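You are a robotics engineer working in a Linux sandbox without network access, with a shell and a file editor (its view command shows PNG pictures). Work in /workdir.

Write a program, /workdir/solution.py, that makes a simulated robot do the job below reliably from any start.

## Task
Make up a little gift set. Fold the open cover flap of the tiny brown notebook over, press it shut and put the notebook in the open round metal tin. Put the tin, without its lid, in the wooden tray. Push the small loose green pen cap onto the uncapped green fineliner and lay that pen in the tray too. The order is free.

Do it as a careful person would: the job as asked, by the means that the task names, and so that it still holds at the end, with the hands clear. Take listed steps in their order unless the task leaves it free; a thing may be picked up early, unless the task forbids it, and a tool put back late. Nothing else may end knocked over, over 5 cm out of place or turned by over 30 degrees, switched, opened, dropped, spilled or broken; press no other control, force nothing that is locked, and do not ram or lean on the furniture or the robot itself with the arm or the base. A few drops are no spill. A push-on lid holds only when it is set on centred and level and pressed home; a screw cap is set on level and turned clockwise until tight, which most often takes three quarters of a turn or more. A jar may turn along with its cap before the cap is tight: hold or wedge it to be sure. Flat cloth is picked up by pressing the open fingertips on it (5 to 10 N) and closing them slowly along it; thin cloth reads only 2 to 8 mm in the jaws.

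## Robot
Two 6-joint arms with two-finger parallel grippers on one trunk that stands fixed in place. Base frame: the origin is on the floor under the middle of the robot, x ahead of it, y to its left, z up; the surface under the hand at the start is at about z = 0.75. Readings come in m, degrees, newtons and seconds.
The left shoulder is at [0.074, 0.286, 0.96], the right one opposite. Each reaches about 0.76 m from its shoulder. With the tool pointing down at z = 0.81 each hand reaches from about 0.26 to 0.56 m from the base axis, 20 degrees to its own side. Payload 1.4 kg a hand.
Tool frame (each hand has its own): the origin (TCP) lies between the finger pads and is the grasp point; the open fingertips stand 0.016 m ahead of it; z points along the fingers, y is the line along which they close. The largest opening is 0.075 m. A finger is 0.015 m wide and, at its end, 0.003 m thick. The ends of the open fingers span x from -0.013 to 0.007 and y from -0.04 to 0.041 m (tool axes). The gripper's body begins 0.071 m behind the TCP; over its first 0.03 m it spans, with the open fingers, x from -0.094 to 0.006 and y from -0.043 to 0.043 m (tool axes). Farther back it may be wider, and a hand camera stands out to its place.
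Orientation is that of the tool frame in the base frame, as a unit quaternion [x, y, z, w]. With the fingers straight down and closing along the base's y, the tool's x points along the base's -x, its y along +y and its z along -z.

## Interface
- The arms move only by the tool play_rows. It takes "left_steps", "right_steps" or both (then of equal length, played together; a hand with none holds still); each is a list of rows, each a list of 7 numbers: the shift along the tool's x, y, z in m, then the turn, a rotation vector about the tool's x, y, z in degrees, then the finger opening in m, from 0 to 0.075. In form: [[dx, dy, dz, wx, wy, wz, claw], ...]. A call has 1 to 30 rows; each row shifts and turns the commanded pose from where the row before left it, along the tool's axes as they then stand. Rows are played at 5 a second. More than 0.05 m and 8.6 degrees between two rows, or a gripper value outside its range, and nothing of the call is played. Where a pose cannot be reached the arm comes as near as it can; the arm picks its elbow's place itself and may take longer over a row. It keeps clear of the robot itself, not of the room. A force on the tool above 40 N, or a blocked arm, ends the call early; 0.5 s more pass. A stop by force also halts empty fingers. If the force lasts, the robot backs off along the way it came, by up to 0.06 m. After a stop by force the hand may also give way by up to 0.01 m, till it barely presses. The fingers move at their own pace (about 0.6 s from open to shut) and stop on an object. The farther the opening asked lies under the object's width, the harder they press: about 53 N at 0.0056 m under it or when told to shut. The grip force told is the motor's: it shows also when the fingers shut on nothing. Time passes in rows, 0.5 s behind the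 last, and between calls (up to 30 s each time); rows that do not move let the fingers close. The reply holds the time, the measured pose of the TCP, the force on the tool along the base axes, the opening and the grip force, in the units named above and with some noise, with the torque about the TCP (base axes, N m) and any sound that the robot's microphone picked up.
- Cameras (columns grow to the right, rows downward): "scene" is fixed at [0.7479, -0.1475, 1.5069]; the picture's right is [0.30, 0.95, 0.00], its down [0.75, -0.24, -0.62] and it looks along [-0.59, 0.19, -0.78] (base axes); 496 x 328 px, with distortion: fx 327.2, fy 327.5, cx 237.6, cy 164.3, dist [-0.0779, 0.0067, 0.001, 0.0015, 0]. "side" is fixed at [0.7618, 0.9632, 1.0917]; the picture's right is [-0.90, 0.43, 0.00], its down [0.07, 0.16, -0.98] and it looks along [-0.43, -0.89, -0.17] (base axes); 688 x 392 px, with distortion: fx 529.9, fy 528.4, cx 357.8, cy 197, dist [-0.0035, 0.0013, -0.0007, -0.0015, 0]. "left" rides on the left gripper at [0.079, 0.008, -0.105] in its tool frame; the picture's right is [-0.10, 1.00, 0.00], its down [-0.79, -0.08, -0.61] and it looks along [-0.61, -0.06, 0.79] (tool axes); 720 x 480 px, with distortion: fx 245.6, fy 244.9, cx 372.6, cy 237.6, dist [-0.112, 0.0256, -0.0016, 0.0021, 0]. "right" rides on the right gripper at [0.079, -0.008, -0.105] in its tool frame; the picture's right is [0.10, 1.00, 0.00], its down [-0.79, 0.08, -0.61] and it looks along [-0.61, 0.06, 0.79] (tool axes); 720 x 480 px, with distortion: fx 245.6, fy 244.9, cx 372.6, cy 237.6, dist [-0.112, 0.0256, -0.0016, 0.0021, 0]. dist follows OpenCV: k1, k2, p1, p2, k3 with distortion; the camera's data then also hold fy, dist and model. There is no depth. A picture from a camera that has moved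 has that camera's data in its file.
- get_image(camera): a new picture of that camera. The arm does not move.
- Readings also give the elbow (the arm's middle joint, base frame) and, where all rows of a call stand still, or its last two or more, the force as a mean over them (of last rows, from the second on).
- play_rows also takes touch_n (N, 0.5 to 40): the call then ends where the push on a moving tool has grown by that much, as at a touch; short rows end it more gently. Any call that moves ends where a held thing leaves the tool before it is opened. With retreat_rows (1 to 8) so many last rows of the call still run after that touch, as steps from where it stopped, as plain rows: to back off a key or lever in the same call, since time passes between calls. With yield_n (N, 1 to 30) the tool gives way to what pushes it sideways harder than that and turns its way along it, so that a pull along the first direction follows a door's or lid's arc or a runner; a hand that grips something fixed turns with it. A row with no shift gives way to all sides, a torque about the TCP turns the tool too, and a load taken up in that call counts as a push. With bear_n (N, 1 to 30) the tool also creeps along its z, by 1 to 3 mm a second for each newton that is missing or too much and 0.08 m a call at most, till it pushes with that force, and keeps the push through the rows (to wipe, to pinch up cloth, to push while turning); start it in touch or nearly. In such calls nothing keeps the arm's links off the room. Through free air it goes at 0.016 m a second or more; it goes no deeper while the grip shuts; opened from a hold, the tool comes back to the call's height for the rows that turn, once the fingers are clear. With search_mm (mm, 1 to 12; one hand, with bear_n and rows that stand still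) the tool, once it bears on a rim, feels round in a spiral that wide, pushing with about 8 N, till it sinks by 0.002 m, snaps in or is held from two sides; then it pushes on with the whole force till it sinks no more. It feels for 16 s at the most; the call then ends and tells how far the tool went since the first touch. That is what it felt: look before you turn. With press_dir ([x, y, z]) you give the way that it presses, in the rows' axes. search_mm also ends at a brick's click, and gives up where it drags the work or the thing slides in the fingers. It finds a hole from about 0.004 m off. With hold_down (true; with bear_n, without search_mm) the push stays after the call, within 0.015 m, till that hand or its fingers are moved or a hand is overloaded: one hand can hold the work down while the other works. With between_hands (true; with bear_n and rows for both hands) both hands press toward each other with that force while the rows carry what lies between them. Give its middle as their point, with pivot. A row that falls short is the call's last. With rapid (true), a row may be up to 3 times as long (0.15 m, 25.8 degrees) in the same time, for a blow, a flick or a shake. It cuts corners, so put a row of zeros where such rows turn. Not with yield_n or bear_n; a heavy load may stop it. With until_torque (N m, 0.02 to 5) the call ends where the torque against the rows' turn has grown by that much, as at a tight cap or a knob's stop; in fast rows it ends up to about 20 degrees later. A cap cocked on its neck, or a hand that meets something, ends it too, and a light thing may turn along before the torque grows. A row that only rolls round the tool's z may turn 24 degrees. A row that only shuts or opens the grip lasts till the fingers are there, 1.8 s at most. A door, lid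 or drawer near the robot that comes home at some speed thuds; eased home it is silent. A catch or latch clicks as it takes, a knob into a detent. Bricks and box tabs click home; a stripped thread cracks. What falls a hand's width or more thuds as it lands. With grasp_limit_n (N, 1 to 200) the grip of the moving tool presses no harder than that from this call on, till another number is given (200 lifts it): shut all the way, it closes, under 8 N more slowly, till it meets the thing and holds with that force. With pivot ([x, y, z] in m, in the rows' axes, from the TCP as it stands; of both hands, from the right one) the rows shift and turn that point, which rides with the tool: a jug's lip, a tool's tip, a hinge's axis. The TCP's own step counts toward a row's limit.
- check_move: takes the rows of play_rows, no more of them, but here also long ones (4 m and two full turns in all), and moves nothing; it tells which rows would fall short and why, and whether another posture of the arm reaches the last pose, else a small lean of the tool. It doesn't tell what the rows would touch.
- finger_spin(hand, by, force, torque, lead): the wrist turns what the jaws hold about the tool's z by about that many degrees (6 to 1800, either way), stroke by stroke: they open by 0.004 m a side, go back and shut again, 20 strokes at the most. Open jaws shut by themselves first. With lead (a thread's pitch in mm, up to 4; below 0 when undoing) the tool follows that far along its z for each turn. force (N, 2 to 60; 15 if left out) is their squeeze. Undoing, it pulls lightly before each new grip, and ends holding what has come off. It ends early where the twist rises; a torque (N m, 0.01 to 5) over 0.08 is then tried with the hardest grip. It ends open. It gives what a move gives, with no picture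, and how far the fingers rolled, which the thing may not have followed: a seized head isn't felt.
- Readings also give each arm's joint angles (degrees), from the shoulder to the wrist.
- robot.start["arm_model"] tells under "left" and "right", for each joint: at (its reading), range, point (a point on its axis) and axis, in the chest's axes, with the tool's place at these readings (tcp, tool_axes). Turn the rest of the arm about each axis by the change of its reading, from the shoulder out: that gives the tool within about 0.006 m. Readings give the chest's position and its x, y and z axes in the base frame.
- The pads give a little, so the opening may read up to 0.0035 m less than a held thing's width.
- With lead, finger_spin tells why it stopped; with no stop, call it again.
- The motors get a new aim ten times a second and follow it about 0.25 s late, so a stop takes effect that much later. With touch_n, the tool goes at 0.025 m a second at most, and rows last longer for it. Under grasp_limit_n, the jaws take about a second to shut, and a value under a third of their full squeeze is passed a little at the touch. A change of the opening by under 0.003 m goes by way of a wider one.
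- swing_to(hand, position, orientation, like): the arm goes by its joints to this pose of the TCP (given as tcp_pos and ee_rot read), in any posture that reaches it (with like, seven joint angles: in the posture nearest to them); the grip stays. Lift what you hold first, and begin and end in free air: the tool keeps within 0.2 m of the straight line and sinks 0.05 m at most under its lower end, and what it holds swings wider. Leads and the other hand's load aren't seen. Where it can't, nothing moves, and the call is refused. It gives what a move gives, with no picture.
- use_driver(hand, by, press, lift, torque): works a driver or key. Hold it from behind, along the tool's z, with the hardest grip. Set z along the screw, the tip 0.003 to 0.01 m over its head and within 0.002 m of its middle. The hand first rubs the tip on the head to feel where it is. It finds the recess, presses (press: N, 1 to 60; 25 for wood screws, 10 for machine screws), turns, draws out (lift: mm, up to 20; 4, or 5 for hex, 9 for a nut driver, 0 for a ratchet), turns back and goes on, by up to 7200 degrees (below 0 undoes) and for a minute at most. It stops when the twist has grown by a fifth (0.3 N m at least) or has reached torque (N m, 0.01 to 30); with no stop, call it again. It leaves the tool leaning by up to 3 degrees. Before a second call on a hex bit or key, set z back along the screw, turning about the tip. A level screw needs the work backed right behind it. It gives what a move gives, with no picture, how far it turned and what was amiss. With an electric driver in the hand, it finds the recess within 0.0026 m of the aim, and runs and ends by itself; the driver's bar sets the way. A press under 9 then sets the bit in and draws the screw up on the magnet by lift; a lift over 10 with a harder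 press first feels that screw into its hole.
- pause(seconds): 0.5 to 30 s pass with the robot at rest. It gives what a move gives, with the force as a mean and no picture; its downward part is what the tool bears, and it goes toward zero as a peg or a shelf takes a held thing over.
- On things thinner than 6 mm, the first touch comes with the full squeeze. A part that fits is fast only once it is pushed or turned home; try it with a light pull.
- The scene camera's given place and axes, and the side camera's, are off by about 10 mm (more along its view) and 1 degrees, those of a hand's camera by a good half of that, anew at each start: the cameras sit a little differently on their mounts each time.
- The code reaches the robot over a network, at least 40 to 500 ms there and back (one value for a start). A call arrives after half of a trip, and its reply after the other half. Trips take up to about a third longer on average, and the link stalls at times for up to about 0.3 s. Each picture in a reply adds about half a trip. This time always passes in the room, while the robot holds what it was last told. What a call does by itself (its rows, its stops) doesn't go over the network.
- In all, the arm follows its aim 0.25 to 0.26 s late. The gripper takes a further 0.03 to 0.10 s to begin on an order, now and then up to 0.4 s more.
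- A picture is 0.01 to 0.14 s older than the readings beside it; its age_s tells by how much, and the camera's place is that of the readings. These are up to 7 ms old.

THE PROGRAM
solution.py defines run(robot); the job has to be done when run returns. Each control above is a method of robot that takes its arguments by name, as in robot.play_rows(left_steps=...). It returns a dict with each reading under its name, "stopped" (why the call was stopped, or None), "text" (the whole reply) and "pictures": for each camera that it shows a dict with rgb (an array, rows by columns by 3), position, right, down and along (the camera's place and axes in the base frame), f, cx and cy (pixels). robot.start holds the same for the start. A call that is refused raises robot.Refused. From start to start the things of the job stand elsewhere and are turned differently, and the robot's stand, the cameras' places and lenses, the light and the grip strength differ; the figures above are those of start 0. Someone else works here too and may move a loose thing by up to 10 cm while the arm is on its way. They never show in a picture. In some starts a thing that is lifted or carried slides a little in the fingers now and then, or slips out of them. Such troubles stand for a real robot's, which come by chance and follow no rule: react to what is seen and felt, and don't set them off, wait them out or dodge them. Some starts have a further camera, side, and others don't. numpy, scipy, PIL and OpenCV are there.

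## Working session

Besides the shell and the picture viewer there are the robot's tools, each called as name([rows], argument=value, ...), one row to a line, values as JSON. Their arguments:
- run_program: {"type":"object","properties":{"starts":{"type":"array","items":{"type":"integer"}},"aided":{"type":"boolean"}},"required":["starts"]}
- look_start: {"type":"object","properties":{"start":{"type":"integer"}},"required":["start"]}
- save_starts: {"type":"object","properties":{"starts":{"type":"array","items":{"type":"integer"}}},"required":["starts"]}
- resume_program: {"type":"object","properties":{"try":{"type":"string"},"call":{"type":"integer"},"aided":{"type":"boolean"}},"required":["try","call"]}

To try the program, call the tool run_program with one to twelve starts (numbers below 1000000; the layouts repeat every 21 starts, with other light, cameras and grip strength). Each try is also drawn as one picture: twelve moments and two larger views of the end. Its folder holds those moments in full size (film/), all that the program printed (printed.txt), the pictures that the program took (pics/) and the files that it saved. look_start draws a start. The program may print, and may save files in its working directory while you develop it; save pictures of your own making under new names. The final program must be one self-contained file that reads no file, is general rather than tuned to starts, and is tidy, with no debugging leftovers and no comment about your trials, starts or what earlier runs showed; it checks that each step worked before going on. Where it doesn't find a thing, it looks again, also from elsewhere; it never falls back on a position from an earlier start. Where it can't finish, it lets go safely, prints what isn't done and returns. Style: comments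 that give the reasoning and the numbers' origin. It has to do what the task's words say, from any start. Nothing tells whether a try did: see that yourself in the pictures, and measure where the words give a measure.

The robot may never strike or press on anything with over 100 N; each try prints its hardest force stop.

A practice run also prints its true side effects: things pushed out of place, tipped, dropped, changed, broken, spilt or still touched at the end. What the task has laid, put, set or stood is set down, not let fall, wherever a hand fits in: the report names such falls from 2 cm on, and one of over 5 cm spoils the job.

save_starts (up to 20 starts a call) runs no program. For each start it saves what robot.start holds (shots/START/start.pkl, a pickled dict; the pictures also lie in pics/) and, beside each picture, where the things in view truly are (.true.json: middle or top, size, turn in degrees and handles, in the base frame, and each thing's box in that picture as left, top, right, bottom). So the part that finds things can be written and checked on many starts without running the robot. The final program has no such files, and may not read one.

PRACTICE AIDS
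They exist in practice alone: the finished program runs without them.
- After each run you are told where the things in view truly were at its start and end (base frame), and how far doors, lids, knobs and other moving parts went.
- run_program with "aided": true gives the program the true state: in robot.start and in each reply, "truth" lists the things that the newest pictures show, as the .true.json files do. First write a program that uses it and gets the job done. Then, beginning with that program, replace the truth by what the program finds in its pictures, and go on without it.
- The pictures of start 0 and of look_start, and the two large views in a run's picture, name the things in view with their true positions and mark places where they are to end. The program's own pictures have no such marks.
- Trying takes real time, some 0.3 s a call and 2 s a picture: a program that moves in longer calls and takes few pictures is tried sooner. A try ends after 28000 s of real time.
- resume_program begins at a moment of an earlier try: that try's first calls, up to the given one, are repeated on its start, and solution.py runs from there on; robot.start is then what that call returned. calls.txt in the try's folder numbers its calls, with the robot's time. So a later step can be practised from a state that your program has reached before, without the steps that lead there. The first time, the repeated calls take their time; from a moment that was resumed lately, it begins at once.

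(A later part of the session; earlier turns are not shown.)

```bash
cd /workdir && cat src/d_plan.py
```

```text
# ---------------------------------------------------------------- planning

WALLS = {TIN: TIN_WALL, WOODEN_TRAY: TRAY_WALL}
CLUTTER_HEIGHT = 0.03   # taken for whatever else lies on the mat

# A finger, measured on pictures: height over its tip, how far it reaches toward the tool's -x, thickness.
FINGER = [(0.0, 0.0015, 0.002), (0.012, 0.011, 0.004), (0.027, 0.023, 0.0065), (0.05, 0.045, 0.015)]


def fingers(opening):
    """The two fingers as lumps, in the tool's axes."""
    return [np.array([(x, side * (opening / 2 + y), -height) for height, back, thickness in FINGER
                      for x in (0.007, -back) for y in (0, thickness)]) for side in (-1, 1)]


def hand_points(opening):
    """Points on the outside of fingers, body and camera, in the tool's axes."""
    return np.vstack([*fingers(opening), box((-0.094, 0.006), (-0.05, 0.05), [-0.087]),
                      box((0.065, 0.092), (-0.02, 0.02), [-0.11])])


class Desk:
    """Where the things of the job were last seen, and where the mat is bare."""

    CORNER, CELL = np.array([0.05, -0.6]), 0.004

    def __init__(self, views):
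        self.poses = {}
        for kind in (OPEN_BOOK, TIN, WOODEN_TRAY, BARE_PEN, LOOSE_CAP):
            seen = [one for view in views for one in sightings(view, kind, doubt=0.005) if one.in_sight > 0.85]
            if seen:        # take the place on which most pictures agree, as the nearest of them shows it
                places = np.array([one.middle for one in seen])
                backing = (np.linalg.norm(places - places[:, None], axis=2) < 0.015).sum(axis=1)
                self.note(kind, seen[np.argmax(backing - [one.distance for one in seen])].pose)
        x, y = np.meshgrid(*(corner + self.CELL * np.arange(300) for corner in self.CORNER))
        self.grid = grid = np.stack([x, y, np.full_like(x, TABLE)], axis=-1)
        votes = 0
        for view in views:
            ballot = cv2.fillPoly(2 * balanced(view)[1].mat.astype(np.float32) - 1, [GRIPPER_IN_VIEW], 0)
            votes = votes + sample(ballot, view.pixels(grid))
        labels, stats = cv2.connectedComponentsWithStats((votes > 0).astype(np.uint8), connectivity=4)[1:3]
        bare = labels == 1 + stats[1:, cv2.CC_STAT_AREA].argmax()
        mat = cv2.fillConvexPoly(np.zeros(bare.shape, np.uint8), cv2.convexHull(np.argwhere(bare)[:, ::-1]), 1) > 0
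        for kind, T in self.poses.items():      # seen at a slant, a thing hides about its height of mat
            bare |= mat & (kind.beside(apply(inverse(T), grid)) < 0.008 + kind.middle[2] + kind.size[2] / 2)
        self.maps = {"edge": self.depth(mat)}
        self.maps["clutter"] = self.depth(bare | (self.maps["edge"] < 0.02))     # the mat's edge is ragged

    def depth(self, area):
        return self.CELL * cv2.distanceTransform(area.astype(np.uint8), cv2.DIST_L2, 5)

    def note_clutter(self, points):
        """Keep away from these points from now on."""
        away = np.linalg.norm(self.grid[:, :, None, :2] - points[:, :2], axis=-1).min(axis=-1)
        self.maps["clutter"] = np.minimum(self.maps["clutter"], away)

    def distance_to(self, name, points):
        """How far points lie from the mat's "edge" or from the "clutter" on it."""
        column, row = np.moveaxis(np.clip((points[..., :2] - self.CORNER) / self.CELL + 0.5, 0, 299).astype(int), -1, 0)
        return self.maps[name][row, column]

    def holds(self, container, points):
        """Whether all these points lie over the container."""
        return container in self.poses and np.all(container.beside(apply(inverse(self.poses[container]), points)) < 0)

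    def inside(self, kind, container):
        """Whether a thing lies within a container's walls, as near as a picture tells (3 mm)."""
        points = apply(inverse(self.poses[container]) @ self.poses[kind], kind.footprint)
        DEV("   inside", kind.name, mm(container.beside(points).max() + WALLS[container]))
        return container.beside(points).max() < 0.003 - WALLS[container]

    def pose_of(self, states):
        return next((self.poses[kind] for kind in states if kind in self.poses), None)

    def riding_with(self, kind):
        """A thing, and what lies in it."""
        full = kind is TIN and SHUT_BOOK in self.poses and self.holds(TIN, self.poses[SHUT_BOOK][:3, 3])
        return [kind, SHUT_BOOK] if full else [kind]

    def move(self, kind, T):
        """Note that a thing was brought to this pose, with what lies in it."""
        for one, relative in [(one, inverse(self.poses[kind]) @ self.poses[one]) for one in self.riding_with(kind)[1:]]:
            self.note(kind, T)
            self.poses[one] = T @ relative
            self.note(one, T @ relative)
        self.poses[kind] = T
        self.note(kind, T)

    def floor_under(self, kind, point):
        return (TABLE + TRAY_FLOOR * (kind is not WOODEN_TRAY and self.holds(WOODEN_TRAY, point))
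                + TIN_FLOOR * (kind not in (TIN, WOODEN_TRAY) and self.holds(TIN, point)))

    def note(self, kind, T):
        """Keep a thing's pose, laid flat. One that looks alike both ways round keeps the way it had."""
        middle, yaw = apply(T, kind.middle * [1, 1, 0]), heading(T[:3, 0])
        if kind is TIN:
            yaw = 0.0
        elif kind in (SHUT_BOOK, WOODEN_TRAY) and self.poses.get(kind, T)[:3, 0] @ T[:3, 0] < 0:
            yaw += np.pi
        flat = pose(middle, turn(UP * yaw)) @ pose(-kind.middle)
        self.poses[kind] = at_height(flat, self.floor_under(kind, middle) + kind.rest)

    def room(self, points, ignoring):
        """How far points are from hitting anything. Tin and tray are walls round a hollow."""
        room = np.maximum(self.distance_to("clutter", points), points[..., 2] - TABLE - CLUTTER_HEIGHT)
        for kind, T in self.poses.items():
            if kind is not ignoring:
                local = apply(inverse(T), points)
                beside = kind.beside(local)
                if kind in WALLS:
                    beside = np.maximum(beside, -beside - WALLS[kind])
                room = np.minimum(room, np.maximum(beside, local[..., 2] - kind.middle[2] - kind.size[2] / 2))
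        return room

    def bare_round(self, points, ignoring):
        """How far the bare mat reaches round points."""
        bare = np.minimum(self.distance_to("edge", points), self.distance_to("clutter", points))
        for kind, T in self.poses.items():
            if kind not in ignoring:
                bare = np.minimum(bare, kind.beside(apply(inverse(T), points)))
        return bare

    def cost(self, arm, tools, opening, ignoring=None):
        """What it costs an arm to come down to each of these poses, in strain and in want of room."""
        cost = np.maximum(arm.strain(tools), arm.strain(pose(UP * 0.05) @ tools))
        possible = np.isfinite(cost)
        if possible.any():
            room = self.room(carried(tools[possible], hand_points(opening)), ignoring).min(axis=-1)
            cost[possible] += crowding(room)
        return cost

    def free_places(self, kind, near):
        """Choices of where to lay a thing on the bare mat, near a point and well away from the desk's edge."""
        places = np.array([pose([x, y, TABLE + kind.rest], turn(UP * yaw)) @ pose(-kind.middle * [1, 1, 0])
                           for x in np.arange(0.24, 0.55, 0.02) for y in np.arange(-0.24, 0.25, 0.02) for yaw in YAWS[::2]])
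        points = carried(places, kind.footprint)
        bare = self.bare_round(points, self.riding_with(kind)).min(axis=1)
        cost = (crowding(bare / 3) + crowding(self.distance_to("edge", points).min(axis=1) / 6)
                + 10 * np.linalg.norm(points.mean(axis=1)[:, :2] - near[:2], axis=1))
        return Choices(places, np.where(bare > 0.005, cost, np.inf)).best(2500)


def crowding(room):
    """The cost of a gap. The hand is placed to about 2 mm, so 8 mm are free and no gap is very dear."""
    return np.maximum(0, (0.008 - room) / 0.0025) ** 2


class Choices:
    """Poses to choose from, each with a cost."""

    def __init__(self, poses, costs=0.0):
        self.poses = np.reshape(poses, (-1, 4, 4))
        self.costs = np.broadcast_to(np.ravel(costs), len(self.poses))

    def best(self, count):
        order = np.argsort(self.costs)[:count]
        return Choices(self.poses[order], self.costs[order])


YAWS = np.radians(np.arange(0, 360, 15))
PITCHES = np.radians([-10, 0, 10, 20, 30, 40, 50])       # each 10 degrees add about 45 mm to the reach


def graded(grasps):
    """Grasps, the upright ones preferred: the more the fingers lean, the less of their tips touches."""
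    grasps = np.array(grasps)
    return Choices(grasps, (np.arcsin(grasps[:, 2, 0]) / np.radians(25)) ** 2)


def from_above(kind, x, yaw, pitch):
    """The grasp across a thing's x axis with the fingers' lower corner on the desk."""
    return pose([x, kind.middle[1], 0.007 * max(0, np.sin(pitch)) - kind.rest], pointing_down(yaw, pitch))


class Handling:
    """How a thing is taken: the grasps, its width there, the opening to take it, how much wider
    the jaws go to leave it, and the squeeze (N)."""

    def __init__(self, grasps, width, taking, leaving, squeeze):
        self.grasps, self.width, self.squeeze = graded(grasps), width, squeeze
        self.taking, self.leaving = taking, leaving

    def fits(self, opening):
        return -0.003 < opening - self.width < 0.005        # the pads give by up to 3 mm


def by_the_barrel(kind, *places):
    """Gripped at the first of these places along it, near its middle, unless another is much easier."""
    handling = Handling([from_above(kind, x, yaw, pitch) for x in places for yaw in (0, np.pi) for pitch in PITCHES],
                        2 * kind.rest, 0.026, 0.008, 200)
    handling.grasps.costs = handling.grasps.costs + 100 * np.abs(handling.grasps.poses[:, 0, 3] - places[0])
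    return handling


# With its charm the notebook spans 68 mm along one diagonal, and the tin is 71 mm wide inside.
# So it goes in tilted, with the plain corner of that diagonal first.
DIAGONAL = unit(CHARM * [1, 1, 0])
BOOK_CENTRE = 0.0035 * DIAGONAL
BOOK_TILT = turn(np.radians(15) * np.cross(DIAGONAL, UP))

HANDLING = {
    BARE_PEN: by_the_barrel(BARE_PEN, -0.05, -0.02, -0.07, -0.09),
    CAPPED_PEN: by_the_barrel(CAPPED_PEN, -0.042, -0.025, -0.06, -0.08),
    LOOSE_CAP: by_the_barrel(LOOSE_CAP, 0.013),
    # Across its width, which leaves the fingers room in the tin, and gently: its covers are card.
    # Upright fingers widen toward one side only, so they take it beside what will be the tin's middle.
    SHUT_BOOK: Handling([from_above(SHUT_BOOK, BOOK_CENTRE[0] + np.cos(yaw) * (0.015 * pitch - 0.005), yaw, pitch)
                         for yaw in (0, np.pi) for pitch in PITCHES], 2 * BOOK_HALF[1], 0.054, 0.010, 10),
    # The tin is wider than the jaws open: pinch its wall, with the tips clear of the notebook.
    TIN: Handling([pose(R=turn(UP * yaw)) @ pose([0.008 * pitch - 0.004, side * (TIN_RADIUS - TIN_WALL / 2), 0.015], pointing_down(0, pitch))
                   for yaw in YAWS for side in (-1, 1) for pitch in PITCHES], TIN_WALL, 0.019, 0.010, 200),
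}


def book_places(desk):
    """Choices for the notebook: in the middle of the tin, any way round."""
    return Choices([desk.poses[TIN] @ pose(UP * TIN_FLOOR, turn(UP * yaw)) @ pose(-BOOK_CENTRE) for yaw in YAWS])


def tin_places(desk):
    """Choices for the tin: snug in a corner of the tray, or the pen would not fit beside it."""
    corner = TRAY_HALF - TRAY_WALL - TIN_RADIUS
    return Choices([desk.poses[WOODEN_TRAY] @ pose([*corner * (i, j), TRAY_FLOOR], turn(UP * yaw))
                    for i in (-1, 1) for j in (-1, 1) for yaw in YAWS])


def pen_places(desk):
    """Choices for the pen: on the tray's floor, as far as can be from its walls and the tin. The hand
    may roll it a little about its axis to reach farther."""
    tray = desk.poses[WOODEN_TRAY]
    turns = np.array([pose(R=turn(UP * yaw)) @ pose(-CAPPED_PEN.middle * [1, 1, 0])
                      for yaw in np.radians(np.r_[-40:41:4, 140:221:4])])
    shifts = np.array([pose([x, y, TRAY_FLOOR + CAP_RADIUS])
                       for x in np.linspace(-0.03, 0.03, 21) for y in np.linspace(-0.039, 0.039, 27)])
    places = shifts[:, None] @ turns
    axis = carried(places, np.outer(np.linspace(-BARREL, CAP_LENGTH, 25), [1, 0, 0]))
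    room = -WOODEN_TRAY.beside(axis) - TRAY_WALL
    if TIN in desk.poses:
        room = np.minimum(room, TIN.beside(apply(inverse(desk.poses[TIN]) @ tray, axis)))
    flat = Choices(tray @ places, 2 * crowding(room.min(axis=-1) - CAP_RADIUS)).best(150)
    rolls = np.radians([-40, -30, -20, -10, 0, 10, 20, 30, 40])
    return Choices(flat.poses[:, None] @ np.array([pose(R=turn([roll, 0, 0])) for roll in rolls]),
                   flat.costs[:, None] - flat.costs[0] + (rolls / np.radians(20)) ** 2)


def way_in(desk, kind, place):
    """The poses through which a thing goes to its place in the tin or the tray. The first is at the
    height at which it is carried, and from the one before the last it is lowered till it stands."""
    if kind is SHUT_BOOK:       # its low corner draws the light tin along, which leaves all the play to the charm
        return [place @ pose(along * DIAGONAL + UP * height, R) for along, height, R in (
            (0.005, 0.038, BOOK_TILT), (0.005, 0.022, BOOK_TILT), (-0.004, 0.020, BOOK_TILT),
            (-0.004, 0.012, np.eye(3)), (-0.004, 0.0, np.eye(3)))]
    if kind is TIN:             # down well clear of the tray's walls, then close over its floor into the corner
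        tray = desk.poses[WOODEN_TRAY]
        outward = tray[:3, :3] @ (np.sign(apply(inverse(tray), place[:3, 3])) * [1, 1, 0])
        return [shifted(place, along * outward + UP * height)
                for along, height in ((-0.01, 0.03), (-0.01, 0.007), (0.003, 0.007), (0.002, 0.0))]
    return [shifted(place, UP * 0.033), place]


def placing_costs(desk, kind, arm, grasps, places):
    """What it costs to set a thing down: one row for each place, one column for each grasp."""
    cost = places.costs[:, None] + desk.cost(arm, places.poses[:, None] @ grasps, HANDLING[kind].width + 0.005, kind)
    if kind is SHUT_BOOK:
        cost += desk.cost(arm, places.poses[:, None] @ pose(UP * 0.03, BOOK_TILT) @ grasps, 0.0, kind)
    return cost


def ways_to(desk, kind, arms, places):
    """For each arm its grasps, each with the cost of the best place that it can bring the thing to."""
    grasps = HANDLING[kind].grasps
    return {arm: Choices(grasps.poses, grasps.costs + placing_costs(desk, kind, arm, grasps.poses, places).min(axis=0))
            for arm in arms}


def taking_costs(desk, kind, arm, grasps, places):
    """What it costs to take a thing up and go on: one row for each place, one column for each grasp."""
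    return grasps.costs + desk.cost(arm, places[:, None] @ grasps.poses, HANDLING[kind].taking, kind)


def cheapest(desk, kind, ways):
    """The cost, the arm and the grasp of the best of these ways from where the thing lies."""
    costs = {arm: taking_costs(desk, kind, arm, grasps, desk.poses[kind][None])[0] for arm, grasps in ways.items()}
    arm = min(costs, key=lambda arm: costs[arm].min())
    return costs[arm].min(), arm, ways[arm].poses[costs[arm].argmin()]


def stopovers(desk, kind, ways, near):
    """Choices of where to lay a thing on the mat so that one of these ways is open from there."""
    places = desk.free_places(kind, near)
    onward = [taking_costs(desk, kind, arm, grasps.best(40), places.poses).min(axis=1) for arm, grasps in ways.items()]
    return Choices(places.poses, places.costs + np.min(onward, axis=0)).best(200)


# For capping, the right hand takes the pen and the left the cap, each with its camera on the side
# where they meet. They then lean 30 degrees apart about the pen's axis, so that the cameras pass
# each other and see nib and mouth from two sides.
PEN_GRASP, CAP_GRASP = from_above(BARE_PEN, -0.04, np.pi, 0), from_above(LOOSE_CAP, 0.017, 0, 0)
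PEN_LEAN, CAP_LEAN = (pose(R=turn([np.radians(angle), 0, 0])) for angle in (-30, 30))
FIRST_GAP = 0.036       # between shoulder and mouth while they are lined up: the nib and the clip just clear


def capping_place(desk, rig):
    """Where the pen's shoulder is held for capping: easy for both arms, and low over bare mat."""
    places = np.array([pose([x, y, TABLE + 0.048], turn(UP * yaw)) for x in np.arange(0.26, 0.5, 0.015)
                       for y in np.arange(-0.2, 0.15, 0.02) for yaw in np.radians(np.arange(180, 271, 5))])
    points = carried(places, np.outer(np.linspace(-BARREL, FIRST_GAP + CAP_LENGTH, 10), [1, 0, 0]))
    cost = crowding(desk.distance_to("edge", points).min(axis=1) / 5)
    cost += 0.3 * crowding(np.maximum(0, desk.bare_round(points, [BARE_PEN, LOOSE_CAP]).min(axis=1) / 2))
    # The cap runs straightest where the left arm's first joint alone moves it: across its reach.
    outward = unit(places[:, :2, 3] - rig.left.chain.shoulder[:2])
    cost += (np.sum(outward * places[:, :2, 0], axis=1) / 0.25) ** 2
    for gap in (FIRST_GAP + 0.02, 0.0, -0.06):     # under the push the commands lead the hands by 60 mm
        cost += desk.cost(rig.right, places @ pose([max(0, -gap), 0, 0]) @ PEN_LEAN @ PEN_GRASP, 0.02, BARE_PEN) / 2
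        cost += desk.cost(rig.left, places @ pose([gap, 0, 0]) @ CAP_LEAN @ CAP_GRASP, 0.02, LOOSE_CAP) / 2
    DEV("station cost", cost.min().round(2), mm(places[cost.argmin()][:3, 3]), dg(heading(places[cost.argmin()][:3, 0])))
    return places[cost.argmin()]
```

```bash
cd /workdir && cat src/f_job.py src/g_steps.py
```

```text
# ---------------------------------------------------------------- looking

HOVER = 0.05            # an empty hand looks, and travels, this far over what it is going to touch
CARRY = 0.046           # a load's underside: 15 mm over the rim of the tin in the tray, for the arm's sag


def raised(T, by):
    return shifted(T, UP * by)


def differs(A, B, shift, angle):
    change = difference(A, B)
    return np.linalg.norm(change[:2]) > shift or np.linalg.norm(change[3:]) > np.radians(angle)


class Watcher:
    """Moves the empty hands about, and keeps the desk's record true by their pictures."""

    def __init__(self, rig, desk):
        self.rig, self.desk = rig, desk
        self.latest = None, None        # the last picture of a search, and the readings that it goes with

    @staticmethod
    def rise(arm, height):
        if arm.pose[2, 3] < height - 0.008:
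            arm.move(at_height(arm.pose, height), 0.06)

    def park(self, arm):
        if differs(arm.pose, parking_pose(arm), 0.03, 15):
            self.rise(arm, TABLE + 0.08)
            arm.move(parking_pose(arm))

    def make_way(self, arm, point):
        """Take a hand away from where the other is going to work. A load goes no farther than need be:
        with its camera each hand reaches 0.1 m round its fingers."""
        if not arm.load:
            self.park(arm)
        elif arm.sign * (arm.pose[1, 3] - point[1]) < 0.26:
            arm.move(shifted(arm.pose, [0, point[1] + 0.28 * arm.sign - arm.pose[1, 3], 0]), 0.1)

    def travel(self, arm, goal, opening):
        """Bring an empty hand to a pose, over everything on the way and with the other hand out of it."""
        self.make_way(self.rig.other(arm), goal[:3, 3])
        self.rise(arm, TABLE + HOVER)
        arm.opening = opening
        arm.move(goal, 0.15, rest=1)

    def sight(self, view, kind, known):
        """A thing as a picture shows it, or None. One that isn't where it was must be in full sight."""
        # The tin hides and mirrors what is near it, and the notebook has nearly the tray's colour.
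        masked = {WOODEN_TRAY: (TIN, SHUT_BOOK), CAPPED_PEN: (TIN,)}.get(kind, ())
        in_front = [(one, self.desk.poses[one]) for one in masked if one in self.desk.poses]
        in_front = dict(in_front + [(arm.load, arm.load_pose) for arm in self.rig.arms if arm.load])
        lumps = [lump for one, T in in_front.items() for lump in placed(one.shape, T)]
        view = view.behind(lumps + (placed(fingers(view.width), view.tool) if kind in (TIN, WOODEN_TRAY) else []))
        if known is not None and kind is not TIN:
            seen = track(view, kind, known, [0.01, 0.01, 0.0015, kind.roll, 0, 0.1])
            if seen and seen.score > 0.8 and seen.in_sight > (0.12 if kind is WOODEN_TRAY else 0.5):
                return seen
        support = TABLE if known is None else known[2, 3] - kind.rest
        needed = 0.4 if kind is TIN else 0.65 if masked else 0.9        # part of a circle tells where all of it is
        return next((one for one in sightings(view, kind, support, 0.005) if one.in_sight > needed and
                     (known is None or np.linalg.norm(one.middle - apply(known, kind.middle)) < 0.22)), None)

    def spot(self, view, *states):
        """Note where a picture shows a thing, and in which of its states; returns that state or None."""
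        known = self.desk.pose_of(states)
        seen = max(filter(None, [self.sight(view, kind, known) for kind in states]), key=lambda one: one.score, default=None)
        DEV_spot(view, seen.kind if seen else states[0], seen, known)
        if not seen or (seen.kind is SHUT_BOOK and not self.desk.holds(TIN, seen.middle) and page_beside(seen)):
            return None
        self.desk.poses[seen.kind] = seen.pose if known is None else known
        self.desk.note(seen.kind, seen.pose)
        for kind in set(states) - {seen.kind}:
            self.desk.poses.pop(kind, None)
        return seen.kind

    def look_at(self, point, height):
        """A picture of a place. The camera sees best what lies straight under it."""
        tools = np.array([pose([*point[:2], TABLE], pointing_down(yaw, pitch)) @ pose([-0.03, 0, -height])
                          for pitch in PITCHES for yaw in YAWS])
        costs = {arm: self.desk.cost(arm, tools, OPEN) + graded(tools).costs + np.linalg.norm(tools - arm.pose, axis=(1, 2))
                 + 5 * np.linalg.norm(arm.pose[:2, 3] - point[:2]) for arm in self.rig.arms}
        arm = min(costs, key=lambda arm: costs[arm].min())
        if np.isfinite(costs[arm].min()):
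            self.travel(arm, tools[costs[arm].argmin()], OPEN)
        return arm.look()

    def search(self, point):
        """Pictures of a place from near and from higher up, then of the whole desk."""
        if point is not None:
            view, reading = self.latest
            if reading is self.rig.reading and np.linalg.norm(view.camera[:2, 3] - point[:2]) < 0.13:
                yield view
            yield self.look_at(point, 0.10)
            yield self.look_at(point, 0.17)
        for arm in self.rig.arms:
            for goal in survey_poses(arm):
                self.rise(arm, TABLE + 0.08)
                self.travel(arm, goal, OPEN)
                yield arm.look()

    def find(self, *states):
        """Look for a thing, which may be in any of these states, till it is seen; returns its state."""
        if any(arm.load for arm in self.rig.arms):
            raise Trouble(f"the {states[0].name} is not where it was")
        known = self.desk.pose_of(states)
        for view in self.search(None if known is None else apply(known, states[0].middle)):
            self.latest = view, self.rig.reading
            state = self.spot(view, *states)
            if state:
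                return state
        raise Trouble(f"the {states[0].name} is nowhere to be seen")


# ---------------------------------------------------------------- handling things

class Worker(Watcher):
    """Takes and sets down things."""

    def approach(self, kind, ways):
        """Bring the open fingers close over a thing by the cheapest way, following it if it was moved."""
        desk = self.desk
        for _ in range(5):
            cost, arm, grasp = cheapest(desk, kind, ways())
            DEV("take", kind.name, arm.side, "cost", cost.round(2), "at", mm(grasp[:3, 3]), "pitch", dg(np.arcsin(-grasp[2, 0])))
            if not np.isfinite(cost):
                raise Trouble(f"no hand can take the {kind.name} where it lies")
            planned = desk.poses[kind]
            self.travel(arm, raised(planned @ grasp, HOVER), HANDLING[kind].taking)
            if not self.spot(arm.look(), kind):
                self.find(kind)
            elif not differs(desk.poses[kind], planned, 0.015, 12):
                planned = desk.poses[kind]
                arm.reach(raised(planned @ grasp, 0.022), 0.003)
                if self.spot(arm.look(), kind) and not differs(desk.poses[kind], planned, 0.007, 10):
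                    return arm, grasp
        raise Trouble(f"the {kind.name} was not seen twice in one place")

    def take(self, kind, ways):
        """Pick a thing up; returns the arm that holds it."""
        arm, grasp = self.approach(kind, ways)
        goal = self.desk.poses[kind] @ grasp
        if arm.lower(goal, below=-0.001 if kind is TIN else 0.005) > 0.008:
            raise Trouble(f"the fingers met something on their way down to the {kind.name}")
        arm.grip(0.0, HANDLING[kind].squeeze)
        DEV_arm(arm, "gripped", goal)
        if not HANDLING[kind].fits(arm.width):
            raise Trouble(f"the fingers closed to {1000 * arm.width:.0f} mm, not on the {kind.name}")
        # The fingers have centred the thing between them; along them it is where it lay.
        lack = (arm.pose[:3, 3] - goal[:3, 3]) * [1, 1, kind is TIN]
        arm.load, arm.grasp = kind, grasp @ pose(lack @ goal[:3, :3] * [1, 0, 1])
        self.lift(arm)
        self.check_load(arm, arm.look())
        return arm

    def lift(self, arm):
        self.rise(arm, arm.pose[2, 3] + TABLE + CARRY + arm.load.rest - arm.load_pose[2, 3])

    @staticmethod
    def check_load(arm, view):
        """Feel that a load is still in the fingers, and see how it lies there. It can slide along
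        the pads and pivot between them. Of the cap too little shows for one camera."""
        kind = arm.load
        DEV_true(*DEV_NAMES[kind.name])
        if not HANDLING[kind].fits(arm.width):
            raise Trouble(f"the {kind.name} has slipped in the fingers")
        if kind is LOOSE_CAP:
            return
        if kind is TIN:
            x, y, z = arm.grasp[:3, :3].T
            seen = Rim(view.in_frame(view.tool).behind(fingers(view.width))).settle(
                inverse(arm.grasp), np.array([[*0.008 * x, 0, 0, 0], [*0.008 * z, 0, 0, 0], [0, 0, 0, *0.2 * y]]))
        else:
            seen = track(view.in_frame(view.tool), kind, inverse(arm.grasp), [0.004, 0.001, 0.001, kind.roll, 0.03, 0.02])
        if seen and seen.score > 0.45:
            DEV("   slid", mm(seen.middle - apply(inverse(arm.grasp), kind.middle)), dg(difference(seen.pose, inverse(arm.grasp))[3:]), round(seen.score, 2))
            arm.grasp = inverse(aimed(inverse(arm.grasp), seen.pose[:3, 3], seen.pose[:3, 0]) if kind.roll else seen.pose)

    def carry(self, arm, choices, containers):
        """Bring a load over the best of the places that choices() gives, following the containers
        if they were moved; returns that place."""
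        desk, kind = self.desk, arm.load
        for _ in range(4):
            places = choices()
            costs = placing_costs(desk, kind, arm, arm.grasp, places)[:, 0]
            if not np.isfinite(costs.min()):
                raise Trouble(f"the {arm.side} hand cannot bring the {kind.name} to its place")
            place = places.poses[costs.argmin()]
            DEV("put", kind.name, "cost", costs.min().round(2), mm(place[:3, 3]), dg(heading(place[:3, 0])), "roll", dg(np.arcsin(place[2, 1])))
            self.make_way(self.rig.other(arm), place[:3, 3])
            self.lift(arm)
            arm.move(at_height(place, TABLE + CARRY + kind.rest) @ arm.grasp, 0.1, rest=1)
            view, before = arm.look(), dict(desk.poses)
            self.check_load(arm, view)
            if not containers:
                return place
            if not self.spot(view, containers[0]):
                raise Trouble(f"the {containers[0].name} is not where it was")
            for other in containers[1:]:
                self.spot(view, other)
            if not any(differs(desk.poses[one], before[one], 0.008, 5) for one in containers):
                return desk.poses[containers[0]] @ inverse(before[containers[0]]) @ place
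        raise Trouble(f"the {containers[0].name} was not seen twice in one place")

    def put(self, arm, choices, *containers):
        """Set a load down on the mat or in the first of these containers, and draw the hand back."""
        kind, place = arm.load, self.carry(arm, choices, containers)
        way = way_in(self.desk, kind, place) if containers else [raised(place, 0.033), place]
        arm.reach(way[0] @ arm.grasp)
        for step in way[1:-1]:
            arm.move(step @ arm.grasp, 0.02)
            DEV_arm(arm, "way", step @ arm.grasp)
        short = arm.lower(way[-1] @ arm.grasp)
        DEV_arm(arm, "down", way[-1] @ arm.grasp); DEV_look(arm, kind)
        if short > 0.6 * (containers[0].size[2] - TRAY_FLOOR if containers else TRAY_HEIGHT):     # on a rim
            if not containers:
                self.desk.note_clutter(apply(place, kind.footprint))
            raise Trouble(f"the {kind.name} met something {1000 * short:.0f} mm over its place")
        self.let_go(arm)

    def let_go(self, arm):
        kind, arm.load = arm.load, None
        self.desk.move(kind, arm.load_pose)
        arm.grip(min(OPEN, arm.width + HANDLING[kind].leaving))
        self.rise(arm, TABLE + HOVER + 0.01)

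    def make_reachable(self, kind, ways):
        """If none of these ways is good from where a thing lies, lay it where one is."""
        desk = self.desk
        direct = cheapest(desk, kind, ways())[0]
        if direct > 8:
            places = stopovers(desk, kind, ways(), apply(desk.poses[kind], kind.middle))
            detours = ways_to(desk, kind, self.rig.arms, places)
            DEV("detour", kind.name, direct, cheapest(desk, kind, detours)[0])
            if cheapest(desk, kind, detours)[0] + 4 < direct:
                self.put(self.take(kind, lambda: detours), lambda: places)

    def lies_in(self, kind, container):
        self.find(container)
        self.find(kind)
        return self.desk.inside(kind, container)

    def bring(self, kind, choices, *containers):
        """Put a thing into the first of these containers unless it is there, and see that it is."""
        def ways():
            return ways_to(self.desk, kind, self.rig.arms, choices(self.desk))

        if not self.lies_in(kind, containers[0]):
            self.make_reachable(kind, ways)
            self.put(self.take(kind, ways), lambda: choices(self.desk), *containers)
            if not self.lies_in(kind, containers[0]):
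                raise Trouble(f"the {kind.name} has not come to lie in the {containers[0].name}")
            DEV_true(*DEV_NAMES[kind.name], *DEV_NAMES[containers[0].name]); DEV_state(self.rig, kind.name.split()[-1], self.desk)

    def free_hand(self, arm, choosy):
        """After trouble: set a load down, on the bare mat or else just where it is, let go and rise."""
        desk, kind = self.desk, arm.load
        if kind and choosy and HANDLING[kind].fits(arm.width):
            self.put(arm, lambda: desk.free_places(kind, apply(arm.load_pose, kind.middle)))
        elif kind and arm.width > 0.001:
            arm.lower(shifted(arm.pose, UP * (TABLE + kind.rest - arm.load_pose[2, 3])))
        if arm.load:
            self.let_go(arm)
        elif arm.opening < arm.width - 0.001:
            arm.grip(min(OPEN, arm.width + 0.01))
        self.rise(arm, TABLE + HOVER + 0.01)


# ---------------------------------------------------------------- capping

ON_AXIS = 0.0015        # near enough: the nib's cone guides the mouth from twice as far off


def crossing(seen, point):
    """Where the rays to one point of a thing meet. One camera alone is unsure of the depth."""
    origins = [one.view.camera[:3, 3] for one in seen]
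    rays = [unit(apply(one.pose, point) - origin) for one, origin in zip(seen, origins)]
    across = [np.eye(3) - np.outer(ray, ray) for ray in rays]
    return np.linalg.solve(sum(across), sum(A @ origin for A, origin in zip(across, origins)))


class Capping:
    """The right hand holds the pen, with its shoulder at place; the left brings the cap."""

    def __init__(self, rig, place):
        self.rig, self.left, self.right = rig, rig.left, rig.right
        self.place, self.axis = place, place[:3, 0]

    @property
    def mouth(self):
        """Where the cap's mouth is, in the pen's frame."""
        return apply(inverse(self.right.load_pose), self.left.load_pose[:3, 3])

    @property
    def lead(self):
        """How far the left hand's command lies beyond it, toward the pen."""
        return (self.left.read - self.left.command)[:3, 3] @ self.axis

    def cap_at(self, gap):
        """The left hand's pose with the cap on the pen's axis, this far short of home."""
        pen = self.right.load_pose
        return aimed(self.place @ CAP_LEAN, apply(pen, [gap, 0, 0]), pen[:3, 0]) @ self.left.grasp

    def stand_by(self):
        """Hold the cap where the two cameras can turn past each other."""
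        self.left.move(self.place @ pose([FIRST_GAP + 0.005, -0.06, 0]) @ CAP_LEAN @ self.left.grasp, 0.1)

    def measure(self):
        """See with both cameras how pen and cap lie in the fingers."""
        views = [arm.look() for arm in self.rig.arms]
        for arm, marks in ((self.right, (-0.03, 0.02)), (self.left, (0.0, 0.025))):
            guess = arm.load_pose
            seen = [track(view, arm.load, guess, [0.004, 0.004, 0.004, arm.load.roll, 0.05, 0.05]) for view in views]
            if not all(seen):
                raise Trouble(f"the {arm.load.name} is not to be seen in the {arm.side} hand")
            near, far = (crossing(seen, [x, 0, 0]) for x in marks)
            axis = unit(far - near)
            arm.grasp = inverse(aimed(guess, near - marks[0] * axis, axis)) @ arm.pose
        DEV_rel(self, "measured")

    def line_up(self):
        self.stand_by()
        self.right.reach(self.place @ PEN_LEAN @ self.right.grasp, 0.003)
        self.left.reach(self.cap_at(FIRST_GAP + 0.004), 0.002, 0.05)
        for _ in range(6):
            self.measure()
            if np.linalg.norm(self.mouth[1:]) < ON_AXIS:
                return
            self.left.reach(self.cap_at(FIRST_GAP), 0.001)
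        raise Trouble("the cap could not be lined up with the pen")

    def slide_on(self):
        """Feed the cap over the nib in small steps. Till the nib is inside, it waits while it is off the axis."""
        for _ in range(45):
            gap = self.mouth[0]
            if gap < 0.004 or self.lead > 0.015:        # 2.5 N: more than it takes to slide
                break
            step = 0.003 * (gap < NIB - 0.003 or np.linalg.norm(self.mouth[1:]) < ON_AXIS)
            self.left.play([self.left.nudged(self.cap_at(gap - step), gap > 0.015)])
            DEV_rel(self, "slide")
        if self.mouth[0] > 0.008:
            raise Trouble("the cap did not slide over the nib")

    def press(self, step, done):
        """Push the hands together, by so many newtons more each time, till done() holds; tells whether it does.
        The cap only snaps home while it is straight, so each step also brings both back onto the axis."""
        pen_hand, cap_hand = self.right.pose, self.left.pose
        for _ in range(12):
            along = (self.left.pose - cap_hand - self.right.pose + pen_hand)[:3, 3] @ self.axis
            goals = {self.right: pen_hand, self.left: shifted(cap_hand, along * self.axis)}
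            self.rig.play({arm: arm.rows_through([arm.pushing(arm.nudged(goal, False), -arm.sign * share * step * self.axis)
                                                  for share in (1 / 3, 2 / 3, 1)]) for arm, goal in goals.items()})
            DEV_rel(self, "push")
            if done():
                break
        finished = done()
        self.ease()
        return finished

    def push_home(self):
        self.rig.sounds = ""
        if not self.press(1.5, lambda: "snap" in self.rig.sounds):      # it takes about 10 N
            raise Trouble("the cap did not snap home")

    def ease(self):
        self.rig.play({arm: arm.rows_through(arm.easing()) for arm in self.rig.arms})
        DEV_rel(self, "eased")

    def part(self):
        """Take the cap back off, so that each hand can lay its load down."""
        self.rig.regain()
        self.ease()
        if np.linalg.norm(self.mouth[1:]) < 0.03:
            if self.mouth[0] < NIB:
                self.press(-1.0, lambda: self.mouth[0] > NIB)
            self.left.move(self.cap_at(FIRST_GAP + 0.005), 0.03)
            self.stand_by()


# ---------------------------------------------------------------- the job

# The way of the shut fingertips in the notebook's frame: y, z (m) and their lean (degrees). They reach
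# under the cover and push it upright. Then they lean over its free edge and come down with it:
# the long lever and the downward rub keep the light notebook from sliding away.
FOLD = [(-0.058, 0.023, 35), (-0.028, 0.023, 30), (-0.019, 0.025, -5), (-0.010, 0.024, -20), (-0.001, 0.019, -20),
        (0.005, 0.014, -10)]


class Job(Worker):
    def behind_cover(self):
        """Bring shut fingers over where the fold begins; returns the arm and its stroke."""
        desk = self.desk
        strokes = np.array([[pose([0, y, z], turn([np.radians(lean), 0, 0]) @ pointing_down(yaw, pitch)) @ pose([-0.003, 0, 0])
                             for y, z, lean in FOLD] for yaw in (0, np.pi) for pitch in PITCHES])
        for _ in range(4):
            book = desk.poses[OPEN_BOOK]
            costs = {arm: desk.cost(arm, book @ strokes, 0.0, OPEN_BOOK).max(axis=1) + graded(strokes[:, -1]).costs
                     for arm in self.rig.arms}
            arm = min(costs, key=lambda arm: costs[arm].min())
            DEV("fold", arm.side, costs[arm].round(1))
            if not np.isfinite(costs[arm].min()):
                raise Trouble("no hand can get at the notebook's cover")
            stroke = strokes[costs[arm].argmin()]
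            self.travel(arm, raised(book @ stroke[0], HOVER), 0.0)
            if not self.spot(arm.look(), OPEN_BOOK):
                self.find(OPEN_BOOK)
            elif not differs(desk.poses[OPEN_BOOK], book, 0.015, 12):
                return arm, desk.poses[OPEN_BOOK] @ stroke
        raise Trouble("the notebook was not seen twice in one place")

    def shut_notebook(self):
        arm, stroke = self.behind_cover()
        arm.reach(stroke[0], 0.002)
        for step in stroke[1:]:
            arm.move(step, 0.03)
        short = arm.lower(at_height(stroke[-1], self.desk.poses[OPEN_BOOK][2, 3] + BOOK_TOP), press=5)
        DEV("pressed", mm(short))
        self.rise(arm, TABLE + HOVER)

    def cap_pen(self):
        desk, left, right = self.desk, self.rig.left, self.rig.right
        ways = {BARE_PEN: lambda: {right: Choices(PEN_GRASP)}, LOOSE_CAP: lambda: {left: Choices(CAP_GRASP)}}
        self.find(LOOSE_CAP)
        for kind in (BARE_PEN, LOOSE_CAP):
            self.make_reachable(kind, ways[kind])
        capping = Capping(self.rig, capping_place(desk, self.rig))
        self.take(BARE_PEN, ways[BARE_PEN])
        right.move(capping.place @ PEN_LEAN @ right.grasp, 0.1)
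        self.check_load(right, right.look())
        self.take(LOOSE_CAP, ways[LOOSE_CAP])
        try:
            capping.line_up()
            DEV_state(self.rig, "lined", desk); DEV_capping(capping)
            capping.slide_on()
            capping.push_home()
        except Trouble:
            capping.part()
            raise
        capping.ease()
        DEV_look(right, CAPPED_PEN)
        left.load, right.load = None, CAPPED_PEN
        del desk.poses[BARE_PEN], desk.poses[LOOSE_CAP]
        left.grip(0.04)
        left.move(left.pose @ pose([-0.02, 0, -0.05]), 0.05)
        left.move(shifted(left.pose, capping.place[:3, :3] @ [0, -0.1, 0.02]))
        onward = ways_to(desk, CAPPED_PEN, self.rig.arms, pen_places(desk))
        places = stopovers(desk, CAPPED_PEN, onward, apply(capping.place, CAPPED_PEN.middle))
        self.put(right, lambda: places)

    def pack_notebook(self):
        if self.find(OPEN_BOOK, SHUT_BOOK) is OPEN_BOOK:
            self.shut_notebook()
            if self.find(SHUT_BOOK, OPEN_BOOK) is OPEN_BOOK:
                raise Trouble("the notebook's cover is still open")
            DEV_true(*DEV_NAMES["shut notebook"]); DEV_state(self.rig, "fold", self.desk)
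        self.bring(SHUT_BOOK, book_places, TIN)
        self.bring(TIN, tin_places, WOODEN_TRAY)

    def pack_pen(self):
        self.find(WOODEN_TRAY)
        if self.find(BARE_PEN, CAPPED_PEN) is BARE_PEN:
            self.cap_pen()
            if self.find(BARE_PEN, CAPPED_PEN) is BARE_PEN:
                raise Trouble("the cap has not stayed on the pen")
            DEV_true(*DEV_NAMES["capped pen"]); DEV_state(self.rig, "cap", self.desk)
        self.bring(CAPPED_PEN, pen_places, WOODEN_TRAY, *[TIN] * (TIN in self.desk.poses))

    def free_hands(self):
        for arm in self.rig.arms:
            for choosy in (True, True, True, False, False):
                try:
                    self.rig.regain()
                    self.free_hand(arm, choosy)
                    break
                except Trouble as trouble:
                    print(f"While freeing the {arm.side} hand: {trouble}."); DEV("TROUBLE freeing", trouble)

    def persist(self, part, tries):
        """Go at a part of the job till it is done. Each go begins by looking how far it has got.
        Returns None, or the trouble that was too much."""
        last = None
        for _ in range(tries):
            try:
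                return part()
            except Trouble as trouble:
                last = trouble
                print(f"Setback: {trouble}."); DEV("TROUBLE", trouble); DEV_state(self.rig, f"trouble{_DEVR[0].n}", self.desk)
                self.free_hands()
        return last

    def complete(self):
        parts = {"the shut notebook in the tin, in the tray": self.pack_notebook,
                 "the capped pen in the tray": self.pack_pen}
        for tries in (7, 3):        # the second round sees that all still holds, and mends what does not
            troubles = {name: self.persist(part, tries) for name, part in parts.items()}
        for arm in self.rig.arms:
            self.persist(lambda: self.park(arm), 3)
        for name, trouble in troubles.items():
            print(f"Not done: {name}; {trouble}." if trouble else f"Done: {name}.")
```

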